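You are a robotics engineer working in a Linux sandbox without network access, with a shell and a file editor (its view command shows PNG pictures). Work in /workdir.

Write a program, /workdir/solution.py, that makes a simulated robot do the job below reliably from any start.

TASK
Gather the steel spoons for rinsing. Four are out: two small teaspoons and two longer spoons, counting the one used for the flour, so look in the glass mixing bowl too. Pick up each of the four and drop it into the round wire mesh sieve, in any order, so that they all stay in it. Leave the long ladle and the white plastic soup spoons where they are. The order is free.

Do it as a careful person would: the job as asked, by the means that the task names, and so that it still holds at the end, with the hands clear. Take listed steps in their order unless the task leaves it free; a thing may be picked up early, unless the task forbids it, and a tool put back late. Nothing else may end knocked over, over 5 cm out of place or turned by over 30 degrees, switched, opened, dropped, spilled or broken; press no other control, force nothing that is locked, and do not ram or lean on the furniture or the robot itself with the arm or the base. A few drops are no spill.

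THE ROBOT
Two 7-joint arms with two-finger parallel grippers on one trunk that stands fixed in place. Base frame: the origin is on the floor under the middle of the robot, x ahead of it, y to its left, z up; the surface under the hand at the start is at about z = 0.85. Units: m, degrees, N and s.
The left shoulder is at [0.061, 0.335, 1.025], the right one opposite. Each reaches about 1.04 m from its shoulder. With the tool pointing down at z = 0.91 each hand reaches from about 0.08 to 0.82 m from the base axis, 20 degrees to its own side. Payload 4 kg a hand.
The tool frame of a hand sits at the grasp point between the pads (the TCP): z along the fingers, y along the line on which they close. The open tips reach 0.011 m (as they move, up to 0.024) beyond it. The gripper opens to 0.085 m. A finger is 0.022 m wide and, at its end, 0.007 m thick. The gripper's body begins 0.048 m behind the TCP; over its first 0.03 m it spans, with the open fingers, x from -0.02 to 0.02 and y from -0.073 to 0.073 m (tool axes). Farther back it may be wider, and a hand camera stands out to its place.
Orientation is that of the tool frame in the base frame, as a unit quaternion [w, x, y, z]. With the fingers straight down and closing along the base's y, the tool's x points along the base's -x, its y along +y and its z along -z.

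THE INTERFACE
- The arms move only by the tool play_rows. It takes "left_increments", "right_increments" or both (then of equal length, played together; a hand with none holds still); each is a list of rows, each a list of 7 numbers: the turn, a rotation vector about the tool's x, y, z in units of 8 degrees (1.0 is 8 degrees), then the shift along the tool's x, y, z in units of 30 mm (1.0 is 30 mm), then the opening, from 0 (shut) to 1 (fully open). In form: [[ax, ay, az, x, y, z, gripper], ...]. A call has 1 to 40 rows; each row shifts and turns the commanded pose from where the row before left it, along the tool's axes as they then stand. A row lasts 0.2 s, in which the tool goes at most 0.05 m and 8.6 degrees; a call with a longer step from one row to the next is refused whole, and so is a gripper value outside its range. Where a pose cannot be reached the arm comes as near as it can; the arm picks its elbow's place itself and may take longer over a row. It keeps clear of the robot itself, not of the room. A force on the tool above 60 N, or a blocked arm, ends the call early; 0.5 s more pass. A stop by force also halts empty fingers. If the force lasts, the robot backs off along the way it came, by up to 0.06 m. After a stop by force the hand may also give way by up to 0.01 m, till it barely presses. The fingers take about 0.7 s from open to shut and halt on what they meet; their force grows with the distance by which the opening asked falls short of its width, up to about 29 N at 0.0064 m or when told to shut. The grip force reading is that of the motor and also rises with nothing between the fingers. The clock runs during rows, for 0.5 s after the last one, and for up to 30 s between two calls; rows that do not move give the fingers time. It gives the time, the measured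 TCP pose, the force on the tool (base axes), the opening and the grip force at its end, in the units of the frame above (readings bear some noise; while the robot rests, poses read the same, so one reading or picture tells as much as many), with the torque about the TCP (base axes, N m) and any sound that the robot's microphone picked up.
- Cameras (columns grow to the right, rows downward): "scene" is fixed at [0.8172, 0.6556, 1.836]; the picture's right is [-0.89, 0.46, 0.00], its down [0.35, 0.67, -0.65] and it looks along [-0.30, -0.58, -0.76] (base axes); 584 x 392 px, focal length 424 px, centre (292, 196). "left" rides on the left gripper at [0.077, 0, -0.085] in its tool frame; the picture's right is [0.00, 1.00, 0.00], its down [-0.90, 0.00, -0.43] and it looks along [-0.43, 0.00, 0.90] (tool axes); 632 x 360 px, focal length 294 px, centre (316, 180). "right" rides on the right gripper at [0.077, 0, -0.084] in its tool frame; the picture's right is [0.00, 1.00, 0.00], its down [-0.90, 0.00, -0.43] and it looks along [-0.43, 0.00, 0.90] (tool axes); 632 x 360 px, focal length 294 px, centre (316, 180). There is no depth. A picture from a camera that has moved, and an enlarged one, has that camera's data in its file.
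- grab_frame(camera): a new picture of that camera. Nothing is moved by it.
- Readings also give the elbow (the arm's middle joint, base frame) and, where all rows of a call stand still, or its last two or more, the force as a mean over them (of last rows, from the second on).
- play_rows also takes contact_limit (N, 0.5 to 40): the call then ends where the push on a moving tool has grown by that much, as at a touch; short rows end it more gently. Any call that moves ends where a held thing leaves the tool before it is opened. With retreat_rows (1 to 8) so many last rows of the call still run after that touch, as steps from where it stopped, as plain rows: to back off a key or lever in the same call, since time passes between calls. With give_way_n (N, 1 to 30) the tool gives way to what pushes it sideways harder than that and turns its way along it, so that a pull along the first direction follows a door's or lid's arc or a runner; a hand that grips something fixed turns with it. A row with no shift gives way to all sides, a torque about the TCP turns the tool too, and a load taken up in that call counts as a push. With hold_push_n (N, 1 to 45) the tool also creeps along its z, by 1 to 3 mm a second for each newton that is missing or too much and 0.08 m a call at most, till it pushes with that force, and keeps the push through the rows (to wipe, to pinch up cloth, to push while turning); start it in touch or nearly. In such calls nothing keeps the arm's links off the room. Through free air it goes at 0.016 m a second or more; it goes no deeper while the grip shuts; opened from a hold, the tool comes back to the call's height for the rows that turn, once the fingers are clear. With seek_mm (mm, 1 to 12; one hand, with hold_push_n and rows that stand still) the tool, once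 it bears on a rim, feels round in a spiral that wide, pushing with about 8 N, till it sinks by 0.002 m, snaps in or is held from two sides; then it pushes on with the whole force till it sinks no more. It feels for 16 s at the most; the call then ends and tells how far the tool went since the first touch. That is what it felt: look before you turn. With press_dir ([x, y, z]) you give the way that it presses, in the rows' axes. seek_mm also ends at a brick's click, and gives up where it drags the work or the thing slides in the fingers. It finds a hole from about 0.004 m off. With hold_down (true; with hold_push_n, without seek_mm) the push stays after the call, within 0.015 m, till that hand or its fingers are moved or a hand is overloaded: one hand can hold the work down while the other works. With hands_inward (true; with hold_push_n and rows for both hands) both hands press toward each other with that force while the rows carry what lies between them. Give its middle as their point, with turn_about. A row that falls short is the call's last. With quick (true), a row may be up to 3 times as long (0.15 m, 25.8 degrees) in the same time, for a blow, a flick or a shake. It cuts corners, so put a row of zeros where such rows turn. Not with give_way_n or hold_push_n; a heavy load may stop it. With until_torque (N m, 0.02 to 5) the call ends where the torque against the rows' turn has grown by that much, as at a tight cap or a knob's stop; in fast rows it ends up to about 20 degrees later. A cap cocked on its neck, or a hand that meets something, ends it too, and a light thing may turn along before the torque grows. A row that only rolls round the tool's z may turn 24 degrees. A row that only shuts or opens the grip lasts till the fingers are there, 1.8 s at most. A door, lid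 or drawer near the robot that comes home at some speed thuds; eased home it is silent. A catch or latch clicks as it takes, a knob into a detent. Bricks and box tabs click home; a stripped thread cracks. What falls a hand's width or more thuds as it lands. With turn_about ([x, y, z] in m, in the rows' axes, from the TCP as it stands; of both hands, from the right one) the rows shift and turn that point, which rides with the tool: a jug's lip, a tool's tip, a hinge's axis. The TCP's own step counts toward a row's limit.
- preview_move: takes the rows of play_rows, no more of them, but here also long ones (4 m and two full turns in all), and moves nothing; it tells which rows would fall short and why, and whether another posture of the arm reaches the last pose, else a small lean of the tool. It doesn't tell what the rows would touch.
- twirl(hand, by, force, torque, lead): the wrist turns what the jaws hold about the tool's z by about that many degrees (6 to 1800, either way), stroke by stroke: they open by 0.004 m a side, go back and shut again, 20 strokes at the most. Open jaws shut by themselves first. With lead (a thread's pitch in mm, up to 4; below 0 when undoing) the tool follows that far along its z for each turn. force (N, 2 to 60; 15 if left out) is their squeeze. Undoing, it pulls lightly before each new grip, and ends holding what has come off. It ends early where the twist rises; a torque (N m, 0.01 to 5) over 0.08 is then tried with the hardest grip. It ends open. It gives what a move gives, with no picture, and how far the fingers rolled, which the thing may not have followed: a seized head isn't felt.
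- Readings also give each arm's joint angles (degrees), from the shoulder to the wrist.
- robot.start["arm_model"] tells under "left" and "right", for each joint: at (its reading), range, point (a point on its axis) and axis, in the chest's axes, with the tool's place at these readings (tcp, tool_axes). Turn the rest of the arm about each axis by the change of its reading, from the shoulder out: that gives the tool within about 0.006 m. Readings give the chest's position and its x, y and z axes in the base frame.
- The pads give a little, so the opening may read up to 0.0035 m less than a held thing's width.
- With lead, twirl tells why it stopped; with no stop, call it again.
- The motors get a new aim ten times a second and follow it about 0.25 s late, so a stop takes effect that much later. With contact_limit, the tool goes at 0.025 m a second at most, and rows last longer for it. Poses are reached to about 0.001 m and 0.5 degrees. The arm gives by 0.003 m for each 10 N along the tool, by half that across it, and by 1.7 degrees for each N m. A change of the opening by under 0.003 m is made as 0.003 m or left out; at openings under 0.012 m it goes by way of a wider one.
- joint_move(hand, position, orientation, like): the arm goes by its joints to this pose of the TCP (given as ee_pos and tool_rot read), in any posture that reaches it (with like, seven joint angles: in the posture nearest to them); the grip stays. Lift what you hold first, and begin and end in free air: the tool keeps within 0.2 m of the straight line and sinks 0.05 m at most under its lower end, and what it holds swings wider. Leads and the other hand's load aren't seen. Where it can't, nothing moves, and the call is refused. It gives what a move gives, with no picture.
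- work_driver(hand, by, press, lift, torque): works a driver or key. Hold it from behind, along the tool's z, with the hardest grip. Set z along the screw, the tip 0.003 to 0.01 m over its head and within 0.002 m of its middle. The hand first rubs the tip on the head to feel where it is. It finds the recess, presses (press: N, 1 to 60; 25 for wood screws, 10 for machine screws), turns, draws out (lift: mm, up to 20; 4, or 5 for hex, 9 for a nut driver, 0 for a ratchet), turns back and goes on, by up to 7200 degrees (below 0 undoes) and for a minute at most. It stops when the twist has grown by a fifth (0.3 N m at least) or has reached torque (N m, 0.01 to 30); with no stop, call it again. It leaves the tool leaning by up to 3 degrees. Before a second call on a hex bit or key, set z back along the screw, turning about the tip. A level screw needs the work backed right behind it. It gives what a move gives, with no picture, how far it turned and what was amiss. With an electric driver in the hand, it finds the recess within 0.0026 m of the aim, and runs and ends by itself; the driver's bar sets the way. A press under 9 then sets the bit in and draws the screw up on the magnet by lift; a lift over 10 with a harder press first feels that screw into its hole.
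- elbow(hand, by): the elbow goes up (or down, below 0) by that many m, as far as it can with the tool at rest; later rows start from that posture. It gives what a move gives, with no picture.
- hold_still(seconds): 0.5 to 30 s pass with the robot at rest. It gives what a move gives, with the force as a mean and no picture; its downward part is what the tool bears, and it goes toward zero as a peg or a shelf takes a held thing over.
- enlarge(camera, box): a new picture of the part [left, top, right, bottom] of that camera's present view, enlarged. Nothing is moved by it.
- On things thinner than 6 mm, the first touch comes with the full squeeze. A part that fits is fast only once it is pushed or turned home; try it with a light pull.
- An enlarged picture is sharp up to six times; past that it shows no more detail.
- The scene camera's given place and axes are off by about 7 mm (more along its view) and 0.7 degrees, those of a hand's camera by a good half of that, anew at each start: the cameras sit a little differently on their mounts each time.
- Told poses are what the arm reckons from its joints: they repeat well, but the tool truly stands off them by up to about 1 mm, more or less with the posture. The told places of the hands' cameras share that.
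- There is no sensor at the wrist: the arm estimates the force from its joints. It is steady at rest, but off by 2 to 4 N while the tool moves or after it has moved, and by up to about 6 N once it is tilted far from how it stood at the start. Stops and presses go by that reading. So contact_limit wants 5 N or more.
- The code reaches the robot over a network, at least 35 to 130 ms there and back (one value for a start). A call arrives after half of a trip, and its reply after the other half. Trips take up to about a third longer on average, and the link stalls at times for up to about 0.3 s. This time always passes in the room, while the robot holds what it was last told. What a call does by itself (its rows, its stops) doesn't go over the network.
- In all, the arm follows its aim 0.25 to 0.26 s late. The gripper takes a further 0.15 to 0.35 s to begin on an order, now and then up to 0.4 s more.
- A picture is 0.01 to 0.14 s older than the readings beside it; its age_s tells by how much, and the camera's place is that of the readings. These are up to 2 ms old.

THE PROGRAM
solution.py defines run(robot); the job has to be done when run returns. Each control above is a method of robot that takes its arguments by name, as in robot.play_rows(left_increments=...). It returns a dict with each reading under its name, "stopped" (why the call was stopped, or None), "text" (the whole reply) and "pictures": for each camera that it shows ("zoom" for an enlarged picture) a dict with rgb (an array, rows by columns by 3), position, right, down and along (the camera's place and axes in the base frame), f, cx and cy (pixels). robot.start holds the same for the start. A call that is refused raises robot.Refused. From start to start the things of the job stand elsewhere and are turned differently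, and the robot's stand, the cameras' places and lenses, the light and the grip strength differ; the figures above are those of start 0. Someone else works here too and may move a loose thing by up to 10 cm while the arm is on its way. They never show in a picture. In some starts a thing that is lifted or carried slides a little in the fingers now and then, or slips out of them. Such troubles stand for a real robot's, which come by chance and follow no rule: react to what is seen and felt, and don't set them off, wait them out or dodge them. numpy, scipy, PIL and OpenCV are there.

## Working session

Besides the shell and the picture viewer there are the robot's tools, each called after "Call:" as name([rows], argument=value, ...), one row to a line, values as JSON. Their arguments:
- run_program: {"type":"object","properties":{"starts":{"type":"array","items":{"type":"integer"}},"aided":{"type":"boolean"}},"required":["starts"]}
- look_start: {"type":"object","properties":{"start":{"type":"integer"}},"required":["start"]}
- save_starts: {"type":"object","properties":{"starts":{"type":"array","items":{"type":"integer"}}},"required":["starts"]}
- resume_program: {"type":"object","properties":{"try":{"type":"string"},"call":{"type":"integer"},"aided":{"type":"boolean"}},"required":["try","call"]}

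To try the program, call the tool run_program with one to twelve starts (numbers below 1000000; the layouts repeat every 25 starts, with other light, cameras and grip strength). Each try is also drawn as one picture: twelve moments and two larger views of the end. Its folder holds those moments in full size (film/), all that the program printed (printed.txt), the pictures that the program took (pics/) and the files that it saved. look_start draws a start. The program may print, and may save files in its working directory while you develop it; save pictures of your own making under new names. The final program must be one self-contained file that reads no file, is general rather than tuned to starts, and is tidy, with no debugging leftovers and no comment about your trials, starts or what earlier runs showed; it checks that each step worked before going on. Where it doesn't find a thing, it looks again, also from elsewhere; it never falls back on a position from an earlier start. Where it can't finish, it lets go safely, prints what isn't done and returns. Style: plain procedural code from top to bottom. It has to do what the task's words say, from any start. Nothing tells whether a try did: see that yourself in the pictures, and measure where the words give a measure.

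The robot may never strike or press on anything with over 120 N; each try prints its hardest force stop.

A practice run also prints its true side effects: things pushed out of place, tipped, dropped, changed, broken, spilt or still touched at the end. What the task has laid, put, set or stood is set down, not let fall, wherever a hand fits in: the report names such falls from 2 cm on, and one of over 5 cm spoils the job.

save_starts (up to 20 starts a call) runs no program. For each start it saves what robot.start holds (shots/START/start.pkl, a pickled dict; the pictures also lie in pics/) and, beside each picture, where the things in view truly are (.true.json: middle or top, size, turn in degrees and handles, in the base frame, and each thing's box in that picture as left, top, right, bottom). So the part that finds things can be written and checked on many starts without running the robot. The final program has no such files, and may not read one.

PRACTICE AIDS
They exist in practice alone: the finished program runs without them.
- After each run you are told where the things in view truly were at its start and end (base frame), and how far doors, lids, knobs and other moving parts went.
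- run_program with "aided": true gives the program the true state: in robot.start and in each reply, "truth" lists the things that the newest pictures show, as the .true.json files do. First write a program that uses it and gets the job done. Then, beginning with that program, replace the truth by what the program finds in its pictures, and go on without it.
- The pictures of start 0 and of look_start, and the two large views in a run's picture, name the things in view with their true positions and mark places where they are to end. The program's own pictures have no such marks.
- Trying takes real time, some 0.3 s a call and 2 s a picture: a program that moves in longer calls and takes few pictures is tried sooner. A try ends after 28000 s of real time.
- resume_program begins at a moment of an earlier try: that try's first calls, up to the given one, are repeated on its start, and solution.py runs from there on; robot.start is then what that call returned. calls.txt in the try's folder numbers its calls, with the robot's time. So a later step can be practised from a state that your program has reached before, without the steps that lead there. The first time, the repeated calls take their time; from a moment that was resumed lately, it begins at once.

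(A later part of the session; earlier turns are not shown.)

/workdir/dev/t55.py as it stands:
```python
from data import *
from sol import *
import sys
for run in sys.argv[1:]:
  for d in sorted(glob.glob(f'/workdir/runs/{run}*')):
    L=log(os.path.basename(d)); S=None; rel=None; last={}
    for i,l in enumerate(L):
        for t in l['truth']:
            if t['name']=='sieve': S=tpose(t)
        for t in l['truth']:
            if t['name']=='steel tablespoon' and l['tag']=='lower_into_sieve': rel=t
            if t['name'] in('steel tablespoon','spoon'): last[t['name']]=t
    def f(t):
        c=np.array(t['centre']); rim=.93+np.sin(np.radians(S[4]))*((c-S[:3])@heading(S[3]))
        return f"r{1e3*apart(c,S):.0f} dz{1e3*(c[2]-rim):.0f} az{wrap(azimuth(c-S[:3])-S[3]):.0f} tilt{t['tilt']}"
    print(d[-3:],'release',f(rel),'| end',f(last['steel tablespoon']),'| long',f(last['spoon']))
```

```bash
cd /workdir; sed -n 760,1120p dev/sol.py
```

```text
def choose_sweep(job, hand, spoon, attempt):
    """Where along a spoon to sweep it aside, which way, how to lean and how far to go."""
    tip, end = spoon["model"]["spine"][[0, -1], 0]
    ways = spoon["pose"][3] + np.array([65, 90, 115, -65, -90, -115])
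    paths = {(way, length): spoon_crowding(job, spoon, length * heading(way))
             for way in ways for length in SLIDE_LENGTHS}

    def cost(sweep):
        shift, way, tilt, length = sweep
        position, rot = sweep_pose(hand, spoon, shift, way, tilt)
        twisted = abs(posture(hand, position, rot)[6]) > 160
        return (paths[way, length] + hand_crowding(job, spoon, position, rot, length * heading(way)) + tilt / 30
                + 5 * twisted + abs(shift - (0.35, 0.0, 0.7)[attempt] * tip) / 0.03)

    shifts = np.linspace(tip + 0.02, end - 0.02, 9)
    return min(itertools.product(shifts, ways, (0, 15, 30, 45, 55), SLIDE_LENGTHS), key=cost)


def sweep_out(job, hand, spoon, attempt):
    """Sweep a spoon that lies too near the sieve for a grip away from it, with the finger tips."""
    shift, way, tilt, length = choose_sweep(job, hand, spoon, attempt)
    position, rot = sweep_pose(hand, spoon, shift, way, tilt)
    if not travel(job, hand, np.array([*(position - 0.12 * rot[:, 2])[:2], TRAVEL_HEIGHT]), rot):
        return
    set_fingers(job, hand, 0.27)
    if not all(move(job, hand, position - distance * rot[:, 2], rot) for distance in (0.12, 0.05)):
        return
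    spoon = refit(spoon, look(job, hand))
    if spoon is None:
        return
    position, rot = sweep_pose(hand, spoon, shift, way, tilt)
    move(job, hand, position, rot, contact_limit=8)
    if np.linalg.norm(measured(job, hand)[0] - position) < 0.004:
        move(job, hand, job["aim"][hand][0] + length * heading(way), rot, contact_limit=8)


def slide_clear(job, hand, spoon, cramped, strayed):
    """Draw the gripped spoon along the counter if the hand is cramped, or if it has strayed under something."""
    position, rot = job["aim"][hand]
    outline = placed(spoon["model"]["whole"][0], spoon["pose"])[:, None]
    under_sieve = apart(outline, placed(SIEVE_BODY, job["sieve"])).min() < 0.008
    under_other = strayed and apart(outline, spoon["high"]).min(initial=1.0) < 0.016
    if (cramped or under_sieve or under_other) and position[2] < COUNTER + 0.035:
        steps = [length * heading(way) for length in SLIDE_LENGTHS for way in range(0, 360, 15)]
        costs = [spoon_crowding(job, spoon, step) + hand_crowding(job, spoon, position, rot, step) for step in steps]
        move(job, hand, position + steps[np.argmin(costs)] + 0.003 * UP, rot, contact_limit=8)


def refit(spoon, view):
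    """Refine a spoon with a nearer view; None if it does not show there any more."""
    model = spoon["model"]
    both = fit_spoon(spoon["views"] + [view], model, spoon["pose"], [0.005, 0.005, 0.008, 3, 5])
    pose, flat = both["pose"], COUNTER + model["height"]
    if abs(pose[2] - flat) < 0.007 and abs(pose[4]) < 7:
        pose = np.array([*pose[:2], flat, pose[3], 0])
    last = fit_spoon([view], model, pose, [0.004, 0.004, 0, 2, 0], first=600)
    return dict(last, views=both["views"]) if last["mark"] > 0.36 else None


def ladle_like(view, spoon):
    """Whether a poorly matching spoon seems to be only a piece of some longer handle."""
    return not spoon["model"]["standing"] and spoon["mark"] < min(0.85, runs_on(view, spoon))


def pick_up(job, hand, spoon, grip):
    """Close in on the spoon, looking again on the way, and grip it. Gives its pose in the hand, or None."""
    position, rot = grip_pose(hand, spoon, *grip)
    here, here_rot = job["aim"][hand]
    if apart(here, position) > 0.08 or abs(wrap(azimuth(rot[:, 0]) - azimuth(here_rot[:, 0]))) > 40:
        if not travel(job, hand, np.array([*position[:2], max(TRAVEL_HEIGHT, position[2] + 0.15)]), rot):
            return None
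    set_fingers(job, hand, 0.45 if spoon["model"]["standing"] else 0.27)
    for distance in (0.1, 0.03):
        if not move(job, hand, position - distance * rot[:, 2], rot):
            return None
        view = look(job, hand)
        spoon = refit(spoon, view)
        if spoon is None or (distance > 0.05 and ladle_like(view, spoon)):
            return None
        position, rot = grip_pose(hand, spoon, *grip)
    move(job, hand, position, rot, contact_limit=8)
    if np.linalg.norm(measured(job, hand)[0] - position) > 0.004:
        return None
    set_fingers(job, hand, 0.0)
    edge = spoon["model"]["whole"][0]
    if not 0.001 < finger_gap(job, hand) < np.ptp(edge[abs(edge[:, 0] - grip[0]) < 0.01, 1]) + 0.0045:
        set_fingers(job, hand, 0.3)
        return None
    origin, ahead = (placed(np.array([[0, 0, 0], [1, 0, 0]]), spoon["pose"]) - position) @ rot @ FLIP
    ahead = ahead - origin
    return np.array([origin[0], 0, origin[2], 180 * (ahead[0] < 0), np.degrees(np.arctan2(ahead[2], abs(ahead[0])))])


def tip_off(job, hand, model, held):
    """Turn the spoon over above the middle of the mixing bowl, so that its flour stays there, and back."""
    tip = FLIP @ placed(model["spine"][:1], held)[0]
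    way = azimuth(job["bowl"] - SHOULDER[hand])
    yaw, lean = yaw_and_lean(job["aim"][hand][1])
    spin = np.copysign(165, wrap(yaw - way)) - wrap(yaw - way)
    sway = yaw_and_lean(tool(way, 50))[1] - lean
    for share in (0, 0.25, 0.5, 0.75, 1, 0.75, 0.5, 0.25, 0):
        rot = turn(lean + sway * share) @ tool(yaw + spin * share)
        if not move(job, hand, job["bowl"] + 0.05 * UP - rot @ tip, rot) and not holding(job, hand):
            break


def held_spine(model, held, position, rot):
    return placed(model["spine"], held) @ FLIP @ rot.T + position


def step_inward(job, hand, spoon, held):
    """A step in from the counter's front edge, unless something is in the way."""
    position, rot = job["aim"][hand]
    step = np.array([np.clip(WELL_INSIDE - position[0], 0, 0.06), 0, 0])
    sieve, spine = placed(SIEVE_BODY, job["sieve"]), held_spine(spoon["model"], held, position, rot)[:, None]
    low = spoon["low"][spoon["low"][:, 2] > spine[..., 2].min() - 0.03]
    gaps = np.array([[clearance(position + share * step, rot, sieve), apart(spine + share * step, sieve).min() - 0.02,
                      apart(spine + share * step, low).min(initial=1.0)] for share in np.linspace(0, 1, 4)])
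    return step * (gaps.min(0) >= np.minimum(gaps[0], 0.015)).all()


def lift(job, hand, spoon, held):
    """Lift till all of the spoon is above the things on the counter. Gives its pose in the hand, or None."""
    model, (position, rot) = spoon["model"], job["aim"][hand]
    if not move(job, hand, position - 0.02 * rot[:, 2] + 0.035 * UP + step_inward(job, hand, spoon, held), rot):
        return None
    for stage in range(3):
        view = from_hand(job, hand, look(job, hand))
        held = fit_in_hand(view, model, held, finger_gap(job, hand))
        if model["standing"] and stage == 0 and flour_load(view, model, held) > 0.3:
            tip_off(job, hand, model, held)
        position, rot = job["aim"][hand]
        if model["standing"]:
            rot = tool(yaw_and_lean(rot)[0], 25)
        needed = CARRY_HEIGHT - held_spine(model, held, position, rot)[:, 2].min()
        if needed < 0.01 or not holding(job, hand):
            break
        if not move(job, hand, position + needed * UP + step_inward(job, hand, spoon, held), rot):
            return None
    return held if holding(job, hand) else None


# ---------------------------------------------------------------- dropping in

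def over_rim(job, points):
    """How high above the rim those of the points lie that are not well inside it."""
    centre = job["sieve"][:3]
    local = (points - centre) @ (placed(np.eye(3), job["sieve"]) - centre).T
    return local[apart(local, [0, 0]) > RIM_RADIUS - 0.012, 2].min(initial=1.0)


def drop_pose(job, hand, model, held, yaw):
    """The tool's pose with the spoon sloping into the sieve, its tip past the middle.

    Where other handles keep it from sliding down the far side, it is held flatter and farther in.
    """
    tip, way = placed(model["spine"][:1], held)[0], yaw + held[3] + 180
    blocked = any(abs(wrap(way - handle)) < 75 for handle in job["handles"])
    slope, past, depth = (22, 0.055, 0.02) if blocked else (35, 0.03, 0.038)
    droop = np.degrees(np.arctan2(held[2] - tip[2], abs(held[0] - tip[0])))
    rot = tool(yaw, np.clip(droop - slope if model["standing"] else slope - droop, 0, 40))
    target = job["sieve"][:3] + past * heading(way) - depth * UP
    rot = within_reach(hand, target - rot @ FLIP @ tip, rot)
    position = target - rot @ FLIP @ tip
    sieve = placed(SIEVE_BODY, job["sieve"])
    for _ in range(8):
        if clearance(position, rot, sieve) < 0.004 or over_rim(job, held_spine(model, held, position, rot)) < 0.012:
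            position = position + 0.005 * UP
    return position, rot


def choose_drop(job, hand, model, held):
    """A direction that is easy for the arm and away from the other handles, most of all the sieve's own."""
    way = azimuth(job["sieve"][:3] - SHOULDER[hand])

    def cost(offset):
        position, rot = drop_pose(job, hand, model, held, way + offset)
        room = min([abs(wrap(way + offset + held[3] - handle)) for handle in job["handles"]] + [45])
        cramped = max(0.0, 0.14 - np.linalg.norm(wrist(hand, position, rot)[:2]))
        tipping = max(0.0, 80 - abs(wrap(way + offset + held[3] - job["sieve"][3])))
        return abs(offset) / 60 - room / 20 + tipping / 20 + 30 * cramped + 5 * abs(rot[2, 1])

    return way + min(range(-90, 91, 15), key=cost)


def lower_into_sieve(job, hand, model, held):
    """Bring the spoon down into the sieve, checking at each stage where the sieve and the spoon are."""
    yaw = choose_drop(job, hand, model, held)
    for above, back in ((0.115, 0.04), (0.065, 0.01), (0.0, 0.0)):
        position, rot = drop_pose(job, hand, model, held, yaw)
        position = position + above * UP - back * heading(yaw + held[3])
        there = move(job, hand, position, rot)
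        if not there and above > 0.1 and holding(job, hand):
            there = travel(job, hand, position + 0.045 * UP, rot) and move(job, hand, position, rot)
        if not there or not holding(job, hand):
            return False
        view = look(job, hand)
        if follow_sieve(job, view) < 0.25:
            return False
        if above:
            held[:] = fit_in_hand(from_hand(job, hand, view), model, held, finger_gap(job, hand))
    job["handles"].append(yaw + held[3])
    return True


def drop_in(job, hand, model, held):
    """Let the spoon go inside the sieve, finding the sieve anew if it has been moved."""
    for _ in range(3):
        if lower_into_sieve(job, hand, model, held):
            set_fingers(job, hand, 0.35)
            return finger_gap(job, hand) > 0.025 and rise(job, hand, TRAVEL_HEIGHT + 0.03)
        if not holding(job, hand) or not rise(job, hand, TRAVEL_HEIGHT + 0.06) or not refind_sieve(job, hand):
            break
    return False


def put_back(job, hand, position, rot):
    """Set a spoon that cannot be delivered down where it was taken from."""
    if travel(job, hand, position + 0.2 * UP, rot) and move(job, hand, position + 0.06 * UP, rot):
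        move(job, hand, position + 0.001 * UP, rot, contact_limit=8)
    set_fingers(job, hand, 0.35)


def fetch(job, hand, spoon, attempt):
    """Take one spoon to the sieve. True if it was let go in there.

    A spoon that cannot be gripped where it lies, or only by the very tips of the fingers, is
    moved to where there is more room and left for the next attempt.
    """
    model, held, done = spoon["model"], None, False
    spoon["low"], spoon["high"] = things_near(job["views"] + spoon["views"], spoon, job["sieve"])
    grip = choose_grip(job, hand, spoon, attempt)
    if grip_lack(job, hand, spoon, grip) > (0.0 if attempt else 0.002):
        sweep_out(job, hand, spoon, attempt)
    else:
        held = pick_up(job, hand, spoon, grip)
    if held is not None:
        shallow = attempt < 2 and bite(spoon, grip[0], job["aim"][hand][1]) < 0.0065
        slide_clear(job, hand, spoon, shallow, strayed=attempt + job["sweep"] > 0)
        if shallow:
            set_fingers(job, hand, 0.27)
            held = None
    if held is None:
        position, rot = job["aim"][hand]
        move(job, hand, position - 0.04 * rot[:, 2], rot)
    else:
        taken_at = job["aim"][hand]
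        held = lift(job, hand, spoon, held)
        done = held is not None and drop_in(job, hand, model, held)
        if holding(job, hand):
            put_back(job, hand, *taken_at)
    rise(job, hand)
    job["dropped"] += done
    return done


# ---------------------------------------------------------------- the job

def begin(robot):
    job = dict(robot=robot, reading=robot.start, aim={}, opening={}, mount={}, views=[], sieve=None, bowl=None,
               handles=[], dropped=0, sweep=0)
    for hand in SIDE:
        job["aim"][hand] = measured(job, hand)
        job["opening"][hand] = 1.0
        job["mount"][hand] = camera_mount(robot.start["pictures"][hand], *measured(job, hand))
    return job


def work_on(job, look_closely, place):
    """Fetch the spoon at a place, in up to three attempts. True if a spoon was seen there."""
    for attempt in range(3):
        spoon = look_closely(job, place, attempt)
        if spoon is None:
            return attempt > 0
        if fetch(job, hand_for(place), spoon, attempt):
            break
    return True


def run(robot):
    job = begin(robot)
    doubt, clear = 0, False
    for job["sweep"], shift in enumerate(SURVEY_SHIFTS):
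        if not survey(job, shift):
            continue
        sightings = [spoon for view in job["views"] for spoon in spot_lying(view)]
        sightings = outside_sieve(job, sightings, 0.55 if doubt else 0.7)[:6]
        sightings.sort(key=lambda s: (s["mark"] < 0.7, s["model"]["name"] != "teaspoon"))
        seen = [work_on(job, look_over, spoon["pose"]) for spoon in sightings]
        seen.append(work_on(job, look_in_bowl, job["bowl"]))
        clear = not any(seen) and all(spoon["mark"] < 0.8 for spoon in sightings)
        doubt += clear
        if clear and (job["dropped"] >= SPOON_COUNT or doubt == 3):
            break
    for hand in SIDE:
        rise(job, hand)
    if job["sieve"] is None:
        print("Not done: the sieve or the mixing bowl was not found.")
    elif not clear:
        print("Not done: a steel spoon may still be outside the sieve.")
    elif job["dropped"] < SPOON_COUNT:
        print(f"Perhaps not done: {job['dropped']} of the {SPOON_COUNT} spoons were put in, and no other was found.")
    else:
        print("All four spoons were dropped into the sieve, and none is left outside it.")
```

```bash
cd /workdir; cp dev/sol.py dev/sol_v6.py; grep -n "22, 0.055, 0.02" dev/sol.py; sed -i 's/(22, 0.055, 0.02) if blocked/(20, 0.055, 0.01) if blocked/' dev/sol.py; grep -n "if blocked" dev/sol.py; cat dev/build.sh; sh dev/build.sh; wc -l solution.py; cat dev/sum.sh; ls runs | tail -5
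```

```text
919:    slope, past, depth = (22, 0.055, 0.02) if blocked else (35, 0.03, 0.038)
919:    slope, past, depth = (20, 0.055, 0.01) if blocked else (35, 0.03, 0.038)
cd /workdir; cat dev/sol.py dev/debug.py > solution.py; python -m py_compile solution.py && echo built
built
1111 solution.py
for r in /workdir/runs/$1*; do echo "== $(basename $r)"; awk '/= look_(over|in_bowl) </{k=substr($3,2,3)} /choose_grip/{printf "%s%s%s%s ",k,$3,$4,$5} /> sweep_out/{printf "SWEEP "} /= pick_up \[/{printf "d%.0f ", 24+1000*$5} /= pick_up None/{printf "nopick "} /> slide_clear/{getline; if($2=="move") printf "SLIDE%s ", ($0 ~ /FAIL/)?"!":""} /held thing left/{printf "SLIP "} /FORCED/{printf "FORCED "} /> refind_sieve/{printf "refind "} /> survey/{printf "| survey "} /> put_back/{printf "PUTBACK "} /> tip_off/{printf "tip "} /= fetch/{printf "%s; ", ($3=="True")?"ok":"no"} END{print ""}' $r/trace.txt; grep -E "FAIL at" $r/trace.txt | grep -v "held thing" | cut -c1-210; done
025_start106
025_start139
025_start146
025_start158
026_start158
```

Call:
run_program(starts=[181,167,160,163,170,174,177,191], aided=true)

```text
start 181: the program ran to its end; ended at 284 s after 177 calls; force stops 0; side effects: none; picture: runs/027_start181/film.png
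truly, at the start (base frame, m): teaspoon middle [0.342, 0.317, 0.857], turned -67.0 degrees; sieve middle [0.361, -0.093, 0.896], turned -81.0 degrees; teaspoon middle [0.63, 0.11, 0.857], turned 0.0 degrees; spoon middle [0.417, 0.468, 0.859], turned 10.0 degrees; steel tablespoon middle [0.868, -0.217, 0.905], turned -152.0 degrees; kitchen scale tare button middle [0.582, 0.45, 0.869], slid to -0.0 (shut 0.0, open 0.002); ladle middle [0.6, -0.15, 0.894], turned -86.0 degrees; spice box lid middle [0.645, 0.26, 0.857], turned -90.0 degrees; kitchen scale middle [0.665, 0.51, 0.859], turned -87.0 degrees; chopped green chilli bowl middle [0.695, -0.045, 0.868], turned -90.0 degrees; chopped coriander bowl middle [0.705, -0.14, 0.868], turned -90.0 degrees; chopped onion bowl middle [0.7, 0.05, 0.868], turned -90.0 degrees
truly, at the end (base frame, m): teaspoon middle [0.36, -0.046, 0.89], turned 162.0 degrees; sieve middle [0.359, -0.093, 0.896], turned -81.0 degrees; teaspoon middle [0.385, -0.027, 0.901], turned -171.0 degrees; spoon middle [0.381, -0.004, 0.912], turned -168.0 degrees; steel tablespoon middle [0.3, -0.05, 0.921], turned -165.0 degrees; measuring jug middle [0.715, -0.365, 0.922], turned -125.0 degrees; ladle middle [0.6, -0.15, 0.894], turned -86.0 degrees; glass mixing bowl middle [0.902, -0.181, 0.89], turned -90.0 degrees; chopped coriander bowl middle [0.705, -0.14, 0.868], turned -90.0 degrees; skimmer middle [0.931, -0.57, 1.237], turned -175.0 degrees; chopped green chilli bowl middle [0.695, -0.045, 0.868], turned -90.0 degrees; used soup spoon middle [0.929, -0.017, 0.869], turned 24.0 degrees; steel kadai pan middle [0.745, -0.69, 1.036], turned -65.0 degrees; turner middle [0.93, -0.67, 1.246], turned 180.0 degrees; chopped onion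 bowl middle [0.7, 0.05, 0.868], turned -90.0 degrees; big burner pan support middle [0.745, -0.69, 0.964], turned -90.0 degrees
truly, parts that move: kitchen scale tare button slides from 0 (shut) to 2 (open) mm: -0 at the start, -0 to -0 on the way, -0 at the end; big burner knob turns from 0 (shut) to 170 (open) degrees: 0 at the start, 0 to 0 on the way, 0 at the end; top brown cabinet drawer slides from 0 (shut) to 575 (open) mm: 0 at the start, 0 to 0 on the way, 0 at the end; second brown cabinet drawer slides from 0 (shut) to 575 (open) mm: 0 at the start, 0 to 0 on the way, 0 at the end
All four spoons were dropped into the sieve, and none is left outside it.

start 167: the program ran to its end; ended at 299 s after 177 calls; force stops 0; side effects: none; picture: runs/027_start167/film.png
truly, at the start (base frame, m): teaspoon middle [0.34, 0.17, 0.857], turned 0.0 degrees; sieve middle [0.33, -0.05, 0.896], turned -90.0 degrees; teaspoon middle [0.53, 0.11, 0.857], turned 0.0 degrees; spoon middle [0.318, 0.333, 0.859], turned 45.0 degrees; steel tablespoon middle [0.768, -0.217, 0.905], turned -152.0 degrees; spice box lid middle [0.545, 0.26, 0.857], turned -90.0 degrees; ladle middle [0.5, -0.15, 0.894], turned -86.0 degrees; chopped green chilli bowl middle [0.595, -0.045, 0.868], turned -90.0 degrees; kitchen scale tare button middle [0.482, 0.45, 0.869], slid to -0.0 (shut 0.0, open 0.002); chopped coriander bowl middle [0.605, -0.14, 0.868], turned -90.0 degrees; chopped onion bowl middle [0.6, 0.05, 0.868], turned -90.0 degrees; cumin seed cup middle [0.703, 0.274, 0.868], turned -90.0 degrees; coriander powder cup middle [0.722, 0.213, 0.868], turned -90.0 degrees; kitchen scale middle [0.565, 0.51, 0.859], turned -87.0 degrees; measuring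 jug middle [0.615, -0.365, 0.922], turned -125.0 degrees; mustard seed cup middle [0.746, 0.321, 0.868], turned -90.0 degrees
truly, at the end (base frame, m): teaspoon middle [0.338, 0.027, 0.891], turned -155.0 degrees; sieve middle [0.328, -0.05, 0.896], turned -90.0 degrees; teaspoon middle [0.349, 0.0, 0.893], turned -178.0 degrees; spoon middle [0.352, -0.03, 0.909], turned 159.0 degrees; steel tablespoon middle [0.282, 0.008, 0.919], turned -172.0 degrees; measuring jug middle [0.615, -0.365, 0.922], turned -125.0 degrees; glass mixing bowl middle [0.802, -0.181, 0.89], turned -90.0 degrees; ladle middle [0.5, -0.15, 0.894], turned -86.0 degrees; chopped coriander bowl middle [0.605, -0.14, 0.868], turned -90.0 degrees; skimmer middle [0.831, -0.57, 1.237], turned -175.0 degrees; chopped green chilli bowl middle [0.595, -0.045, 0.868], turned -90.0 degrees; steel kadai pan middle [0.645, -0.69, 1.036], turned -65.0 degrees; used soup spoon middle [0.829, -0.017, 0.869], turned 24.0 degrees; big burner pan support middle [0.645, -0.69, 0.964], turned -90.0 degrees; chopped onion bowl middle [0.6, 0.05, 0.868], turned -90.0 degrees
truly, parts that move: kitchen scale tare button slides from 0 (shut) to 2 (open) mm: -0 at the start, -0 to -0 on the way, -0 at the end; big burner knob turns from 0 (shut) to 170 (open) degrees: 0 at the start, 0 to 0 on the way, 0 at the end; small burner knob turns from 0 (shut) to 170 (open) degrees: 0 at the start, 0 to 0 on the way, 0 at the end
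All four spoons were dropped into the sieve, and none is left outside it.

start 160: the program ran to its end; ended at 325 s after 191 calls; force stops 0; side effects: none; picture: runs/027_start160/film.png
truly, at the start (base frame, m): teaspoon middle [0.297, 0.158, 0.857], turned -6.0 degrees; sieve middle [0.353, -0.176, 0.896], turned 96.0 degrees; teaspoon middle [0.58, 0.11, 0.857], turned 0.0 degrees; spoon middle [0.27, 0.476, 0.859], turned 77.0 degrees; steel tablespoon middle [0.818, -0.217, 0.905], turned -152.0 degrees; ladle middle [0.55, -0.15, 0.894], turned -86.0 degrees; chopped coriander bowl middle [0.655, -0.14, 0.868], turned -90.0 degrees; chopped green chilli bowl middle [0.645, -0.045, 0.868], turned -90.0 degrees; chopped onion bowl middle [0.65, 0.05, 0.868], turned -90.0 degrees; measuring jug middle [0.665, -0.365, 0.922], turned -125.0 degrees; spice box lid middle [0.595, 0.26, 0.857], turned -90.0 degrees
truly, at the end (base frame, m): teaspoon middle [0.382, -0.235, 0.893], turned 149.0 degrees; sieve middle [0.353, -0.176, 0.896], turned 96.0 degrees; teaspoon middle [0.372, -0.257, 0.891], turned 120.0 degrees; spoon middle [0.336, -0.279, 0.916], turned 94.0 degrees; steel tablespoon middle [0.309, -0.229, 0.92], turned 167.0 degrees; measuring jug middle [0.665, -0.365, 0.922], turned -125.0 degrees; ladle middle [0.55, -0.15, 0.894], turned -86.0 degrees; glass mixing bowl middle [0.852, -0.181, 0.89], turned -90.0 degrees; chopped coriander bowl middle [0.655, -0.14, 0.868], turned -90.0 degrees; skimmer middle [0.881, -0.57, 1.237], turned -175.0 degrees; chopped green chilli bowl middle [0.645, -0.045, 0.868], turned -90.0 degrees; used soup spoon middle [0.879, -0.017, 0.869], turned 24.0 degrees; steel kadai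 pan middle [0.695, -0.69, 1.036], turned -65.0 degrees; chopped onion bowl middle [0.65, 0.05, 0.868], turned -90.0 degrees; turner middle [0.88, -0.67, 1.246], turned 180.0 degrees; small steel plate middle [0.852, 0.024, 0.86], turned -90.0 degrees
truly, parts that move: big burner knob turns from 0 (shut) to 170 (open) degrees: 0 at the start, 0 to 0 on the way, 0 at the end; small burner knob turns from 0 (shut) to 170 (open) degrees: 0 at the start, 0 to 0 on the way, 0 at the end; kitchen scale tare button slides from 0 (shut) to 2 (open) mm: -0 at the start, -0 to -0 on the way, -0 at the end; pot cupboard drawer slides from 0 (shut) to 575 (open) mm: 0 at the start, 0 to 0 on the way, 0 at the end; top brown cabinet drawer slides from 0 (shut) to 575 (open) mm: 0 at the start, 0 to 0 on the way, 0 at the end; second brown cabinet drawer slides from 0 (shut) to 575 (open) mm: 0 at the start, 0 to 0 on the way, 0 at the end
All four spoons were dropped into the sieve, and none is left outside it.

start 163: the program ran to its end; ended at 359 s after 242 calls; force stops 0; side effects: none; picture: runs/027_start163/film.png
truly, at the start (base frame, m): teaspoon middle [0.312, 0.165, 0.857], turned 30.0 degrees; sieve middle [0.317, -0.091, 0.896], turned -81.0 degrees; teaspoon middle [0.58, 0.11, 0.857], turned 0.0 degrees; spoon middle [0.389, 0.358, 0.859], turned 35.0 degrees; steel tablespoon middle [0.818, -0.217, 0.905], turned -152.0 degrees; ladle middle [0.55, -0.15, 0.894], turned -86.0 degrees; chopped green chilli bowl middle [0.645, -0.045, 0.868], turned -90.0 degrees; chopped coriander bowl middle [0.655, -0.14, 0.868], turned -90.0 degrees; chopped onion bowl middle [0.65, 0.05, 0.868], turned -90.0 degrees; kitchen scale tare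 button middle [0.532, 0.45, 0.869], slid to -0.0 (shut 0.0, open 0.002); spice box lid middle [0.595, 0.26, 0.857], turned -90.0 degrees
truly, at the end (base frame, m): teaspoon middle [0.317, -0.057, 0.894], turned 160.0 degrees; sieve middle [0.315, -0.091, 0.896], turned -81.0 degrees; teaspoon middle [0.338, -0.051, 0.897], turned -171.0 degrees; spoon middle [0.275, -0.05, 0.906], turned 37.0 degrees; steel tablespoon middle [0.269, -0.01, 0.91], turned -172.0 degrees; measuring jug middle [0.665, -0.365, 0.922], turned -125.0 degrees; glass mixing bowl middle [0.852, -0.181, 0.89], turned -90.0 degrees; ladle middle [0.55, -0.15, 0.894], turned -86.0 degrees; chopped coriander bowl middle [0.655, -0.14, 0.868], turned -90.0 degrees; skimmer middle [0.881, -0.57, 1.237], turned -175.0 degrees; chopped green chilli bowl middle [0.645, -0.045, 0.868], turned -90.0 degrees; used soup spoon middle [0.879, -0.017, 0.869], turned 24.0 degrees; chopped onion bowl middle [0.65, 0.05, 0.868], turned -90.0 degrees; small steel plate middle [0.852, 0.024, 0.86], turned -90.0 degrees; soup spoon middle [0.835, 0.05, 0.869], turned 104.0 degrees; big burner pan support middle [0.695, -0.69, 0.964], turned -90.0 degrees
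truly, parts that move: kitchen scale tare button slides from 0 (shut) to 2 (open) mm: -0 at the start, -0 to -0 on the way, -0 at the end; big burner knob turns from 0 (shut) to 170 (open) degrees: 0 at the start, 0 to 0 on the way, 0 at the end; top brown cabinet drawer slides from 0 (shut) to 575 (open) mm: 0 at the start, 0 to 0 on the way, 0 at the end; second brown cabinet drawer slides from 0 (shut) to 575 (open) mm: 0 at the start, 0 to 0 on the way, 0 at the end; pot cupboard drawer slides from 0 (shut) to 575 (open) mm: 0 at the start, 0 to 0 on the way, 0 at the end
All four spoons were dropped into the sieve, and none is left outside it.

start 170: the program ran to its end; ended at 291 s after 177 calls; force stops 0; side effects: none; picture: runs/027_start170/film.png
truly, at the start (base frame, m): teaspoon middle [0.373, 0.178, 0.857], turned 8.0 degrees; sieve middle [0.379, -0.167, 0.896], turned -90.0 degrees; teaspoon middle [0.58, 0.11, 0.857], turned 0.0 degrees; spoon middle [0.356, 0.427, 0.859], turned -61.0 degrees; steel tablespoon middle [0.818, -0.217, 0.905], turned -152.0 degrees; spice box lid middle [0.595, 0.26, 0.857], turned -90.0 degrees; ladle middle [0.55, -0.15, 0.894], turned -86.0 degrees; kitchen scale tare button middle [0.532, 0.45, 0.869], slid to -0.0 (shut 0.0, open 0.002); chopped green chilli bowl middle [0.645, -0.045, 0.868], turned -90.0 degrees; chopped coriander bowl middle [0.655, -0.14, 0.868], turned -90.0 degrees
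truly, at the end (base frame, m): teaspoon middle [0.39, -0.09, 0.892], turned -152.0 degrees; sieve middle [0.377, -0.167, 0.896], turned -90.0 degrees; teaspoon middle [0.41, -0.12, 0.899], turned 172.0 degrees; spoon middle [0.402, -0.151, 0.909], turned 154.0 degrees; steel tablespoon middle [0.329, -0.108, 0.919], turned -175.0 degrees; measuring jug middle [0.665, -0.365, 0.922], turned -125.0 degrees; glass mixing bowl middle [0.852, -0.181, 0.89], turned -90.0 degrees; ladle middle [0.55, -0.15, 0.894], turned -86.0 degrees; chopped coriander bowl middle [0.655, -0.14, 0.868], turned -90.0 degrees; skimmer middle [0.881, -0.57, 1.237], turned -175.0 degrees; chopped green chilli bowl middle [0.645, -0.045, 0.868], turned -90.0 degrees; used soup spoon middle [0.879, -0.017, 0.869], turned 24.0 degrees; steel kadai pan middle [0.695, -0.69, 1.036], turned -65.0 degrees; chopped onion bowl middle [0.65, 0.05, 0.868], turned -90.0 degrees; small steel plate middle [0.852, 0.024, 0.86], turned -90.0 degrees; turner middle [0.88, -0.67, 1.246], turned 180.0 degrees
truly, parts that move: kitchen scale tare button slides from 0 (shut) to 2 (open) mm: -0 at the start, -0 to -0 on the way, -0 at the end; big burner knob turns from 0 (shut) to 170 (open) degrees: 0 at the start, 0 to 0 on the way, 0 at the end; small burner knob turns from 0 (shut) to 170 (open) degrees: 0 at the start, 0 to 0 on the way, 0 at the end
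All four spoons were dropped into the sieve, and none is left outside it.

start 174: the program ran to its end; ended at 316 s after 192 calls; force stops 0; side effects: none; picture: runs/027_start174/film.png
truly, at the start (base frame, m): teaspoon middle [0.411, 0.192, 0.857], turned -75.0 degrees; sieve middle [0.373, -0.085, 0.896], turned 106.0 degrees; teaspoon middle [0.63, 0.06, 0.857], turned 0.0 degrees; spoon middle [0.35, 0.443, 0.859], turned 34.0 degrees; steel tablespoon middle [0.868, -0.267, 0.905], turned -152.0 degrees; ladle middle [0.6, -0.2, 0.894], turned -86.0 degrees; chopped green chilli bowl middle [0.695, -0.095, 0.868], turned -90.0 degrees; chopped onion bowl middle [0.7, 0.0, 0.868], turned -90.0 degrees; chopped coriander bowl middle [0.705, -0.19, 0.868], turned -90.0 degrees
truly, at the end (base frame, m): teaspoon middle [0.405, -0.151, 0.89], turned 157.0 degrees; sieve middle [0.373, -0.085, 0.896], turned 106.0 degrees; teaspoon middle [0.404, -0.162, 0.891], turned 132.0 degrees; spoon middle [0.376, -0.172, 0.912], turned 88.0 degrees; steel tablespoon middle [0.365, -0.143, 0.912], turned -161.0 degrees; measuring jug middle [0.715, -0.415, 0.922], turned -125.0 degrees; ladle middle [0.6, -0.2, 0.894], turned -86.0 degrees; glass mixing bowl middle [0.902, -0.231, 0.89], turned -90.0 degrees; chopped coriander bowl middle [0.705, -0.19, 0.868], turned -90.0 degrees; chopped green chilli bowl middle [0.695, -0.095, 0.868], turned -90.0 degrees; skimmer middle [0.931, -0.62, 1.237], turned -175.0 degrees; used soup spoon middle [0.929, -0.067, 0.869], turned 24.0 degrees; chopped onion bowl middle [0.7, 0.0, 0.868], turned -90.0 degrees; steel kadai pan middle [0.745, -0.74, 1.036], turned -65.0 degrees; small steel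 plate middle [0.902, -0.026, 0.86], turned -90.0 degrees; soup spoon middle [0.885, 0.0, 0.869], turned 104.0 degrees
truly, parts that move: big burner knob turns from 0 (shut) to 170 (open) degrees: 0 at the start, 0 to 0 on the way, 0 at the end; kitchen scale tare button slides from 0 (shut) to 2 (open) mm: -0 at the start, -0 to -0 on the way, -0 at the end; top brown cabinet drawer slides from 0 (shut) to 575 (open) mm: 0 at the start, 0 to 0 on the way, 0 at the end; pot cupboard drawer slides from 0 (shut) to 575 (open) mm: 0 at the start, 0 to 0 on the way, 0 at the end; second brown cabinet drawer slides from 0 (shut) to 575 (open) mm: 0 at the start, 0 to 0 on the way, 0 at the end
All four spoons were dropped into the sieve, and none is left outside it.

start 177: the program ran to its end; ended at 489 s after 259 calls; force stops 0; side effects: none; picture: runs/027_start177/film.png
truly, at the start (base frame, m): teaspoon middle [0.44, 0.17, 0.857], turned 0.0 degrees; sieve middle [0.43, -0.05, 0.896], turned -90.0 degrees; teaspoon middle [0.63, 0.11, 0.857], turned 0.0 degrees; spoon middle [0.433, 0.358, 0.859], turned -140.0 degrees; steel tablespoon middle [0.868, -0.217, 0.905], turned -152.0 degrees; ladle middle [0.6, -0.15, 0.894], turned -86.0 degrees; spice box lid middle [0.645, 0.26, 0.857], turned -90.0 degrees; chopped green chilli bowl middle [0.695, -0.045, 0.868], turned -90.0 degrees; chopped coriander bowl middle [0.705, -0.14, 0.868], turned -90.0 degrees; chopped onion bowl middle [0.7, 0.05, 0.868], turned -90.0 degrees
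truly, at the end (base frame, m): teaspoon middle [0.438, 0.023, 0.891], turned -156.0 degrees; sieve middle [0.428, -0.05, 0.896], turned -90.0 degrees; teaspoon middle [0.45, -0.005, 0.894], turned -179.0 degrees; spoon middle [0.459, -0.003, 0.91], turned -174.0 degrees; steel tablespoon middle [0.381, 0.004, 0.92], turned -170.0 degrees; big burner knob middle [0.556, -0.69, 0.906], turned to 0.0 degrees (shut 0.0, open 170.0)
truly, parts that move: big burner knob turns from 0 (shut) to 170 (open) degrees: 0 at the start, 0 to 0 on the way, 0 at the end; kitchen scale tare button slides from 0 (shut) to 2 (open) mm: -0 at the start, -0 to -0 on the way, -0 at the end
All four spoons were dropped into the sieve, and none is left outside it.

start 191: the program ran to its end; ended at 322 s after 218 calls; force stops 0; side effects: none; picture: runs/027_start191/film.png
truly, at the start (base frame, m): teaspoon middle [0.284, 0.268, 0.857], turned -145.0 degrees; sieve middle [0.335, -0.01, 0.896], turned 84.0 degrees; teaspoon middle [0.58, 0.06, 0.857], turned 0.0 degrees; spoon middle [0.314, 0.412, 0.859], turned -150.0 degrees; steel tablespoon middle [0.818, -0.267, 0.905], turned -152.0 degrees; ladle middle [0.55, -0.2, 0.894], turned -86.0 degrees; chopped green chilli bowl middle [0.645, -0.095, 0.868], turned -90.0 degrees; chopped onion bowl middle [0.65, 0.0, 0.868], turned -90.0 degrees; chopped coriander bowl middle [0.655, -0.19, 0.868], turned -90.0 degrees
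truly, at the end (base frame, m): teaspoon middle [0.355, -0.073, 0.893], turned 153.0 degrees; sieve middle [0.335, -0.01, 0.896], turned 84.0 degrees; teaspoon middle [0.348, -0.097, 0.901], turned 121.0 degrees; spoon middle [0.32, -0.105, 0.913], turned 99.0 degrees; steel tablespoon middle [0.287, -0.066, 0.912], turned -146.0 degrees; measuring jug middle [0.665, -0.415, 0.922], turned -125.0 degrees; ladle middle [0.55, -0.2, 0.894], turned -86.0 degrees; glass mixing bowl middle [0.852, -0.231, 0.89], turned -90.0 degrees; chopped coriander bowl middle [0.655, -0.19, 0.868], turned -90.0 degrees; skimmer middle [0.881, -0.62, 1.237], turned -175.0 degrees; chopped green chilli bowl middle [0.645, -0.095, 0.868], turned -90.0 degrees; used soup spoon middle [0.879, -0.067, 0.869], turned 24.0 degrees; chopped onion bowl middle [0.65, 0.0, 0.868], turned -90.0 degrees; steel kadai pan middle [0.695, -0.74, 1.036], turned -65.0 degrees; small steel plate middle [0.852, -0.026, 0.86], turned -90.0 degrees; soup spoon middle [0.835, 0.0, 0.869], turned 104.0 degrees
truly, parts that move: big burner knob turns from 0 (shut) to 170 (open) degrees: 0 at the start, 0 to 0 on the way, 0 at the end; kitchen scale tare button slides from 0 (shut) to 2 (open) mm: -0 at the start, -0 to -0 on the way, -0 at the end; top brown cabinet drawer slides from 0 (shut) to 575 (open) mm: 0 at the start, 0 to 0 on the way, 0 at the end; pot cupboard drawer slides from 0 (shut) to 575 (open) mm: 0 at the start, 0 to 0 on the way, 0 at the end; second brown cabinet drawer slides from 0 (shut) to 575 (open) mm: 0 at the start, 0 to 0 on the way, 0 at the end
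All four spoons were dropped into the sieve, and none is left outside it.
```

```bash
cd /workdir; sh dev/sum.sh 027; cd dev; python3 t55.py 027
```

```text
== 027_start160
| survey tea(0.000,-15,-5) nopick no; tea(-0.010,-5,0) d8 ok; tea(0.000,0,0) d8 ok; lon(-0.020,0,0) d6 ok; flo(0.000,17,0) d10 ok; | survey 
== 027_start163
| survey tea(0.000,-5,-5) d5 ok; tea(0.000,5,0) d7 SLIP no; refind tea(-0.010,0,0) d8 ok; lon(0.000,0,0) d10 ok; flo(0.000,17,0) d10 SLIP no; flo(0.000,17,0) d10 tip ok; | survey 
== 027_start167
| survey tea(0.000,0,-5) d6 ok; tea(-0.010,25,0) d-0 ok; lon(0.000,0,0) d10 ok; flo(0.000,17,0) d10 ok; | survey 
== 027_start170
| survey tea(0.000,-5,-5) d5 ok; tea(0.000,0,0) d8 ok; lon(0.000,-5,0) d10 ok; flo(0.000,17,0) d10 ok; | survey 
== 027_start174
| survey tea(0.000,-20,0) nopick no; tea(-0.010,0,0) d8 ok; tea(0.000,0,0) d8 ok; lon(0.000,10,0) d10 ok; flo(0.000,17,0) d10 ok; | survey 
== 027_start177
| survey | survey tea(0.000,0,0) d8 SLIDE ok; refind tea(0.010,-25,0) d-1 SLIP no; tea(0.020,-5,0) d5 SLIDE! no; refind tea(0.020,-5,0) d5 ok; lon(0.000,0,0) d10 ok; flo(0.000,17,0) d10 ok; | survey 
    l move [0.3956 0.2203 0.8794] -179 w 0.0 t 281.4  FAIL at [0.3842 0.1735 0.8813] stopped in row 1 (left hand): the force on the tool changed by as much as was asked; the commanded pose now lies on the row's
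== 027_start181
| survey tea(0.000,-10,-5) d4 ok; tea(0.000,5,0) d7 ok; lon(0.000,5,0) d10 ok; flo(0.000,17,0) d10 ok; | survey 
== 027_start191
| survey tea(0.000,-15,0) d5 SLIP no; tea(0.000,0,0) d8 ok; tea(0.000,0,0) d8 ok; lon(0.010,-10,0) d8 SLIP SLIP no; lon(-0.010,0,0) d8 SLIDE ok; flo(0.000,17,0) d10 ok; | survey 
160 release r40 dz14 az76 tilt13 | end r51 dz-8 az74 tilt6 | long r48 dz-18 az144 tilt39
163 release r44 dz6 az-110 tilt18 | end r41 dz-23 az-128 tilt11 | long r36 dz-22 az-65 tilt35
167 release r38 dz13 az-83 tilt12 | end r46 dz-11 az-85 tilt7 | long r48 dz-16 az30 tilt32
170 release r35 dz17 az-83 tilt11 | end r48 dz-11 az-86 tilt10 | long r52 dz-16 az29 tilt35
174 release r40 dz13 az92 tilt18 | end r25 dz-17 az70 tilt8 | long r31 dz-21 az137 tilt34
177 release r37 dz15 az-76 tilt20 | end r48 dz-9 az-80 tilt18 | long r34 dz-18 az64 tilt32
181 release r35 dz18 az-82 tilt10 | end r53 dz-8 az-79 tilt10 | long r42 dz-21 az122 tilt40
191 release r36 dz17 az128 tilt13 | end r42 dz-18 az88 tilt29 | long r34 dz-21 az172 tilt38
```

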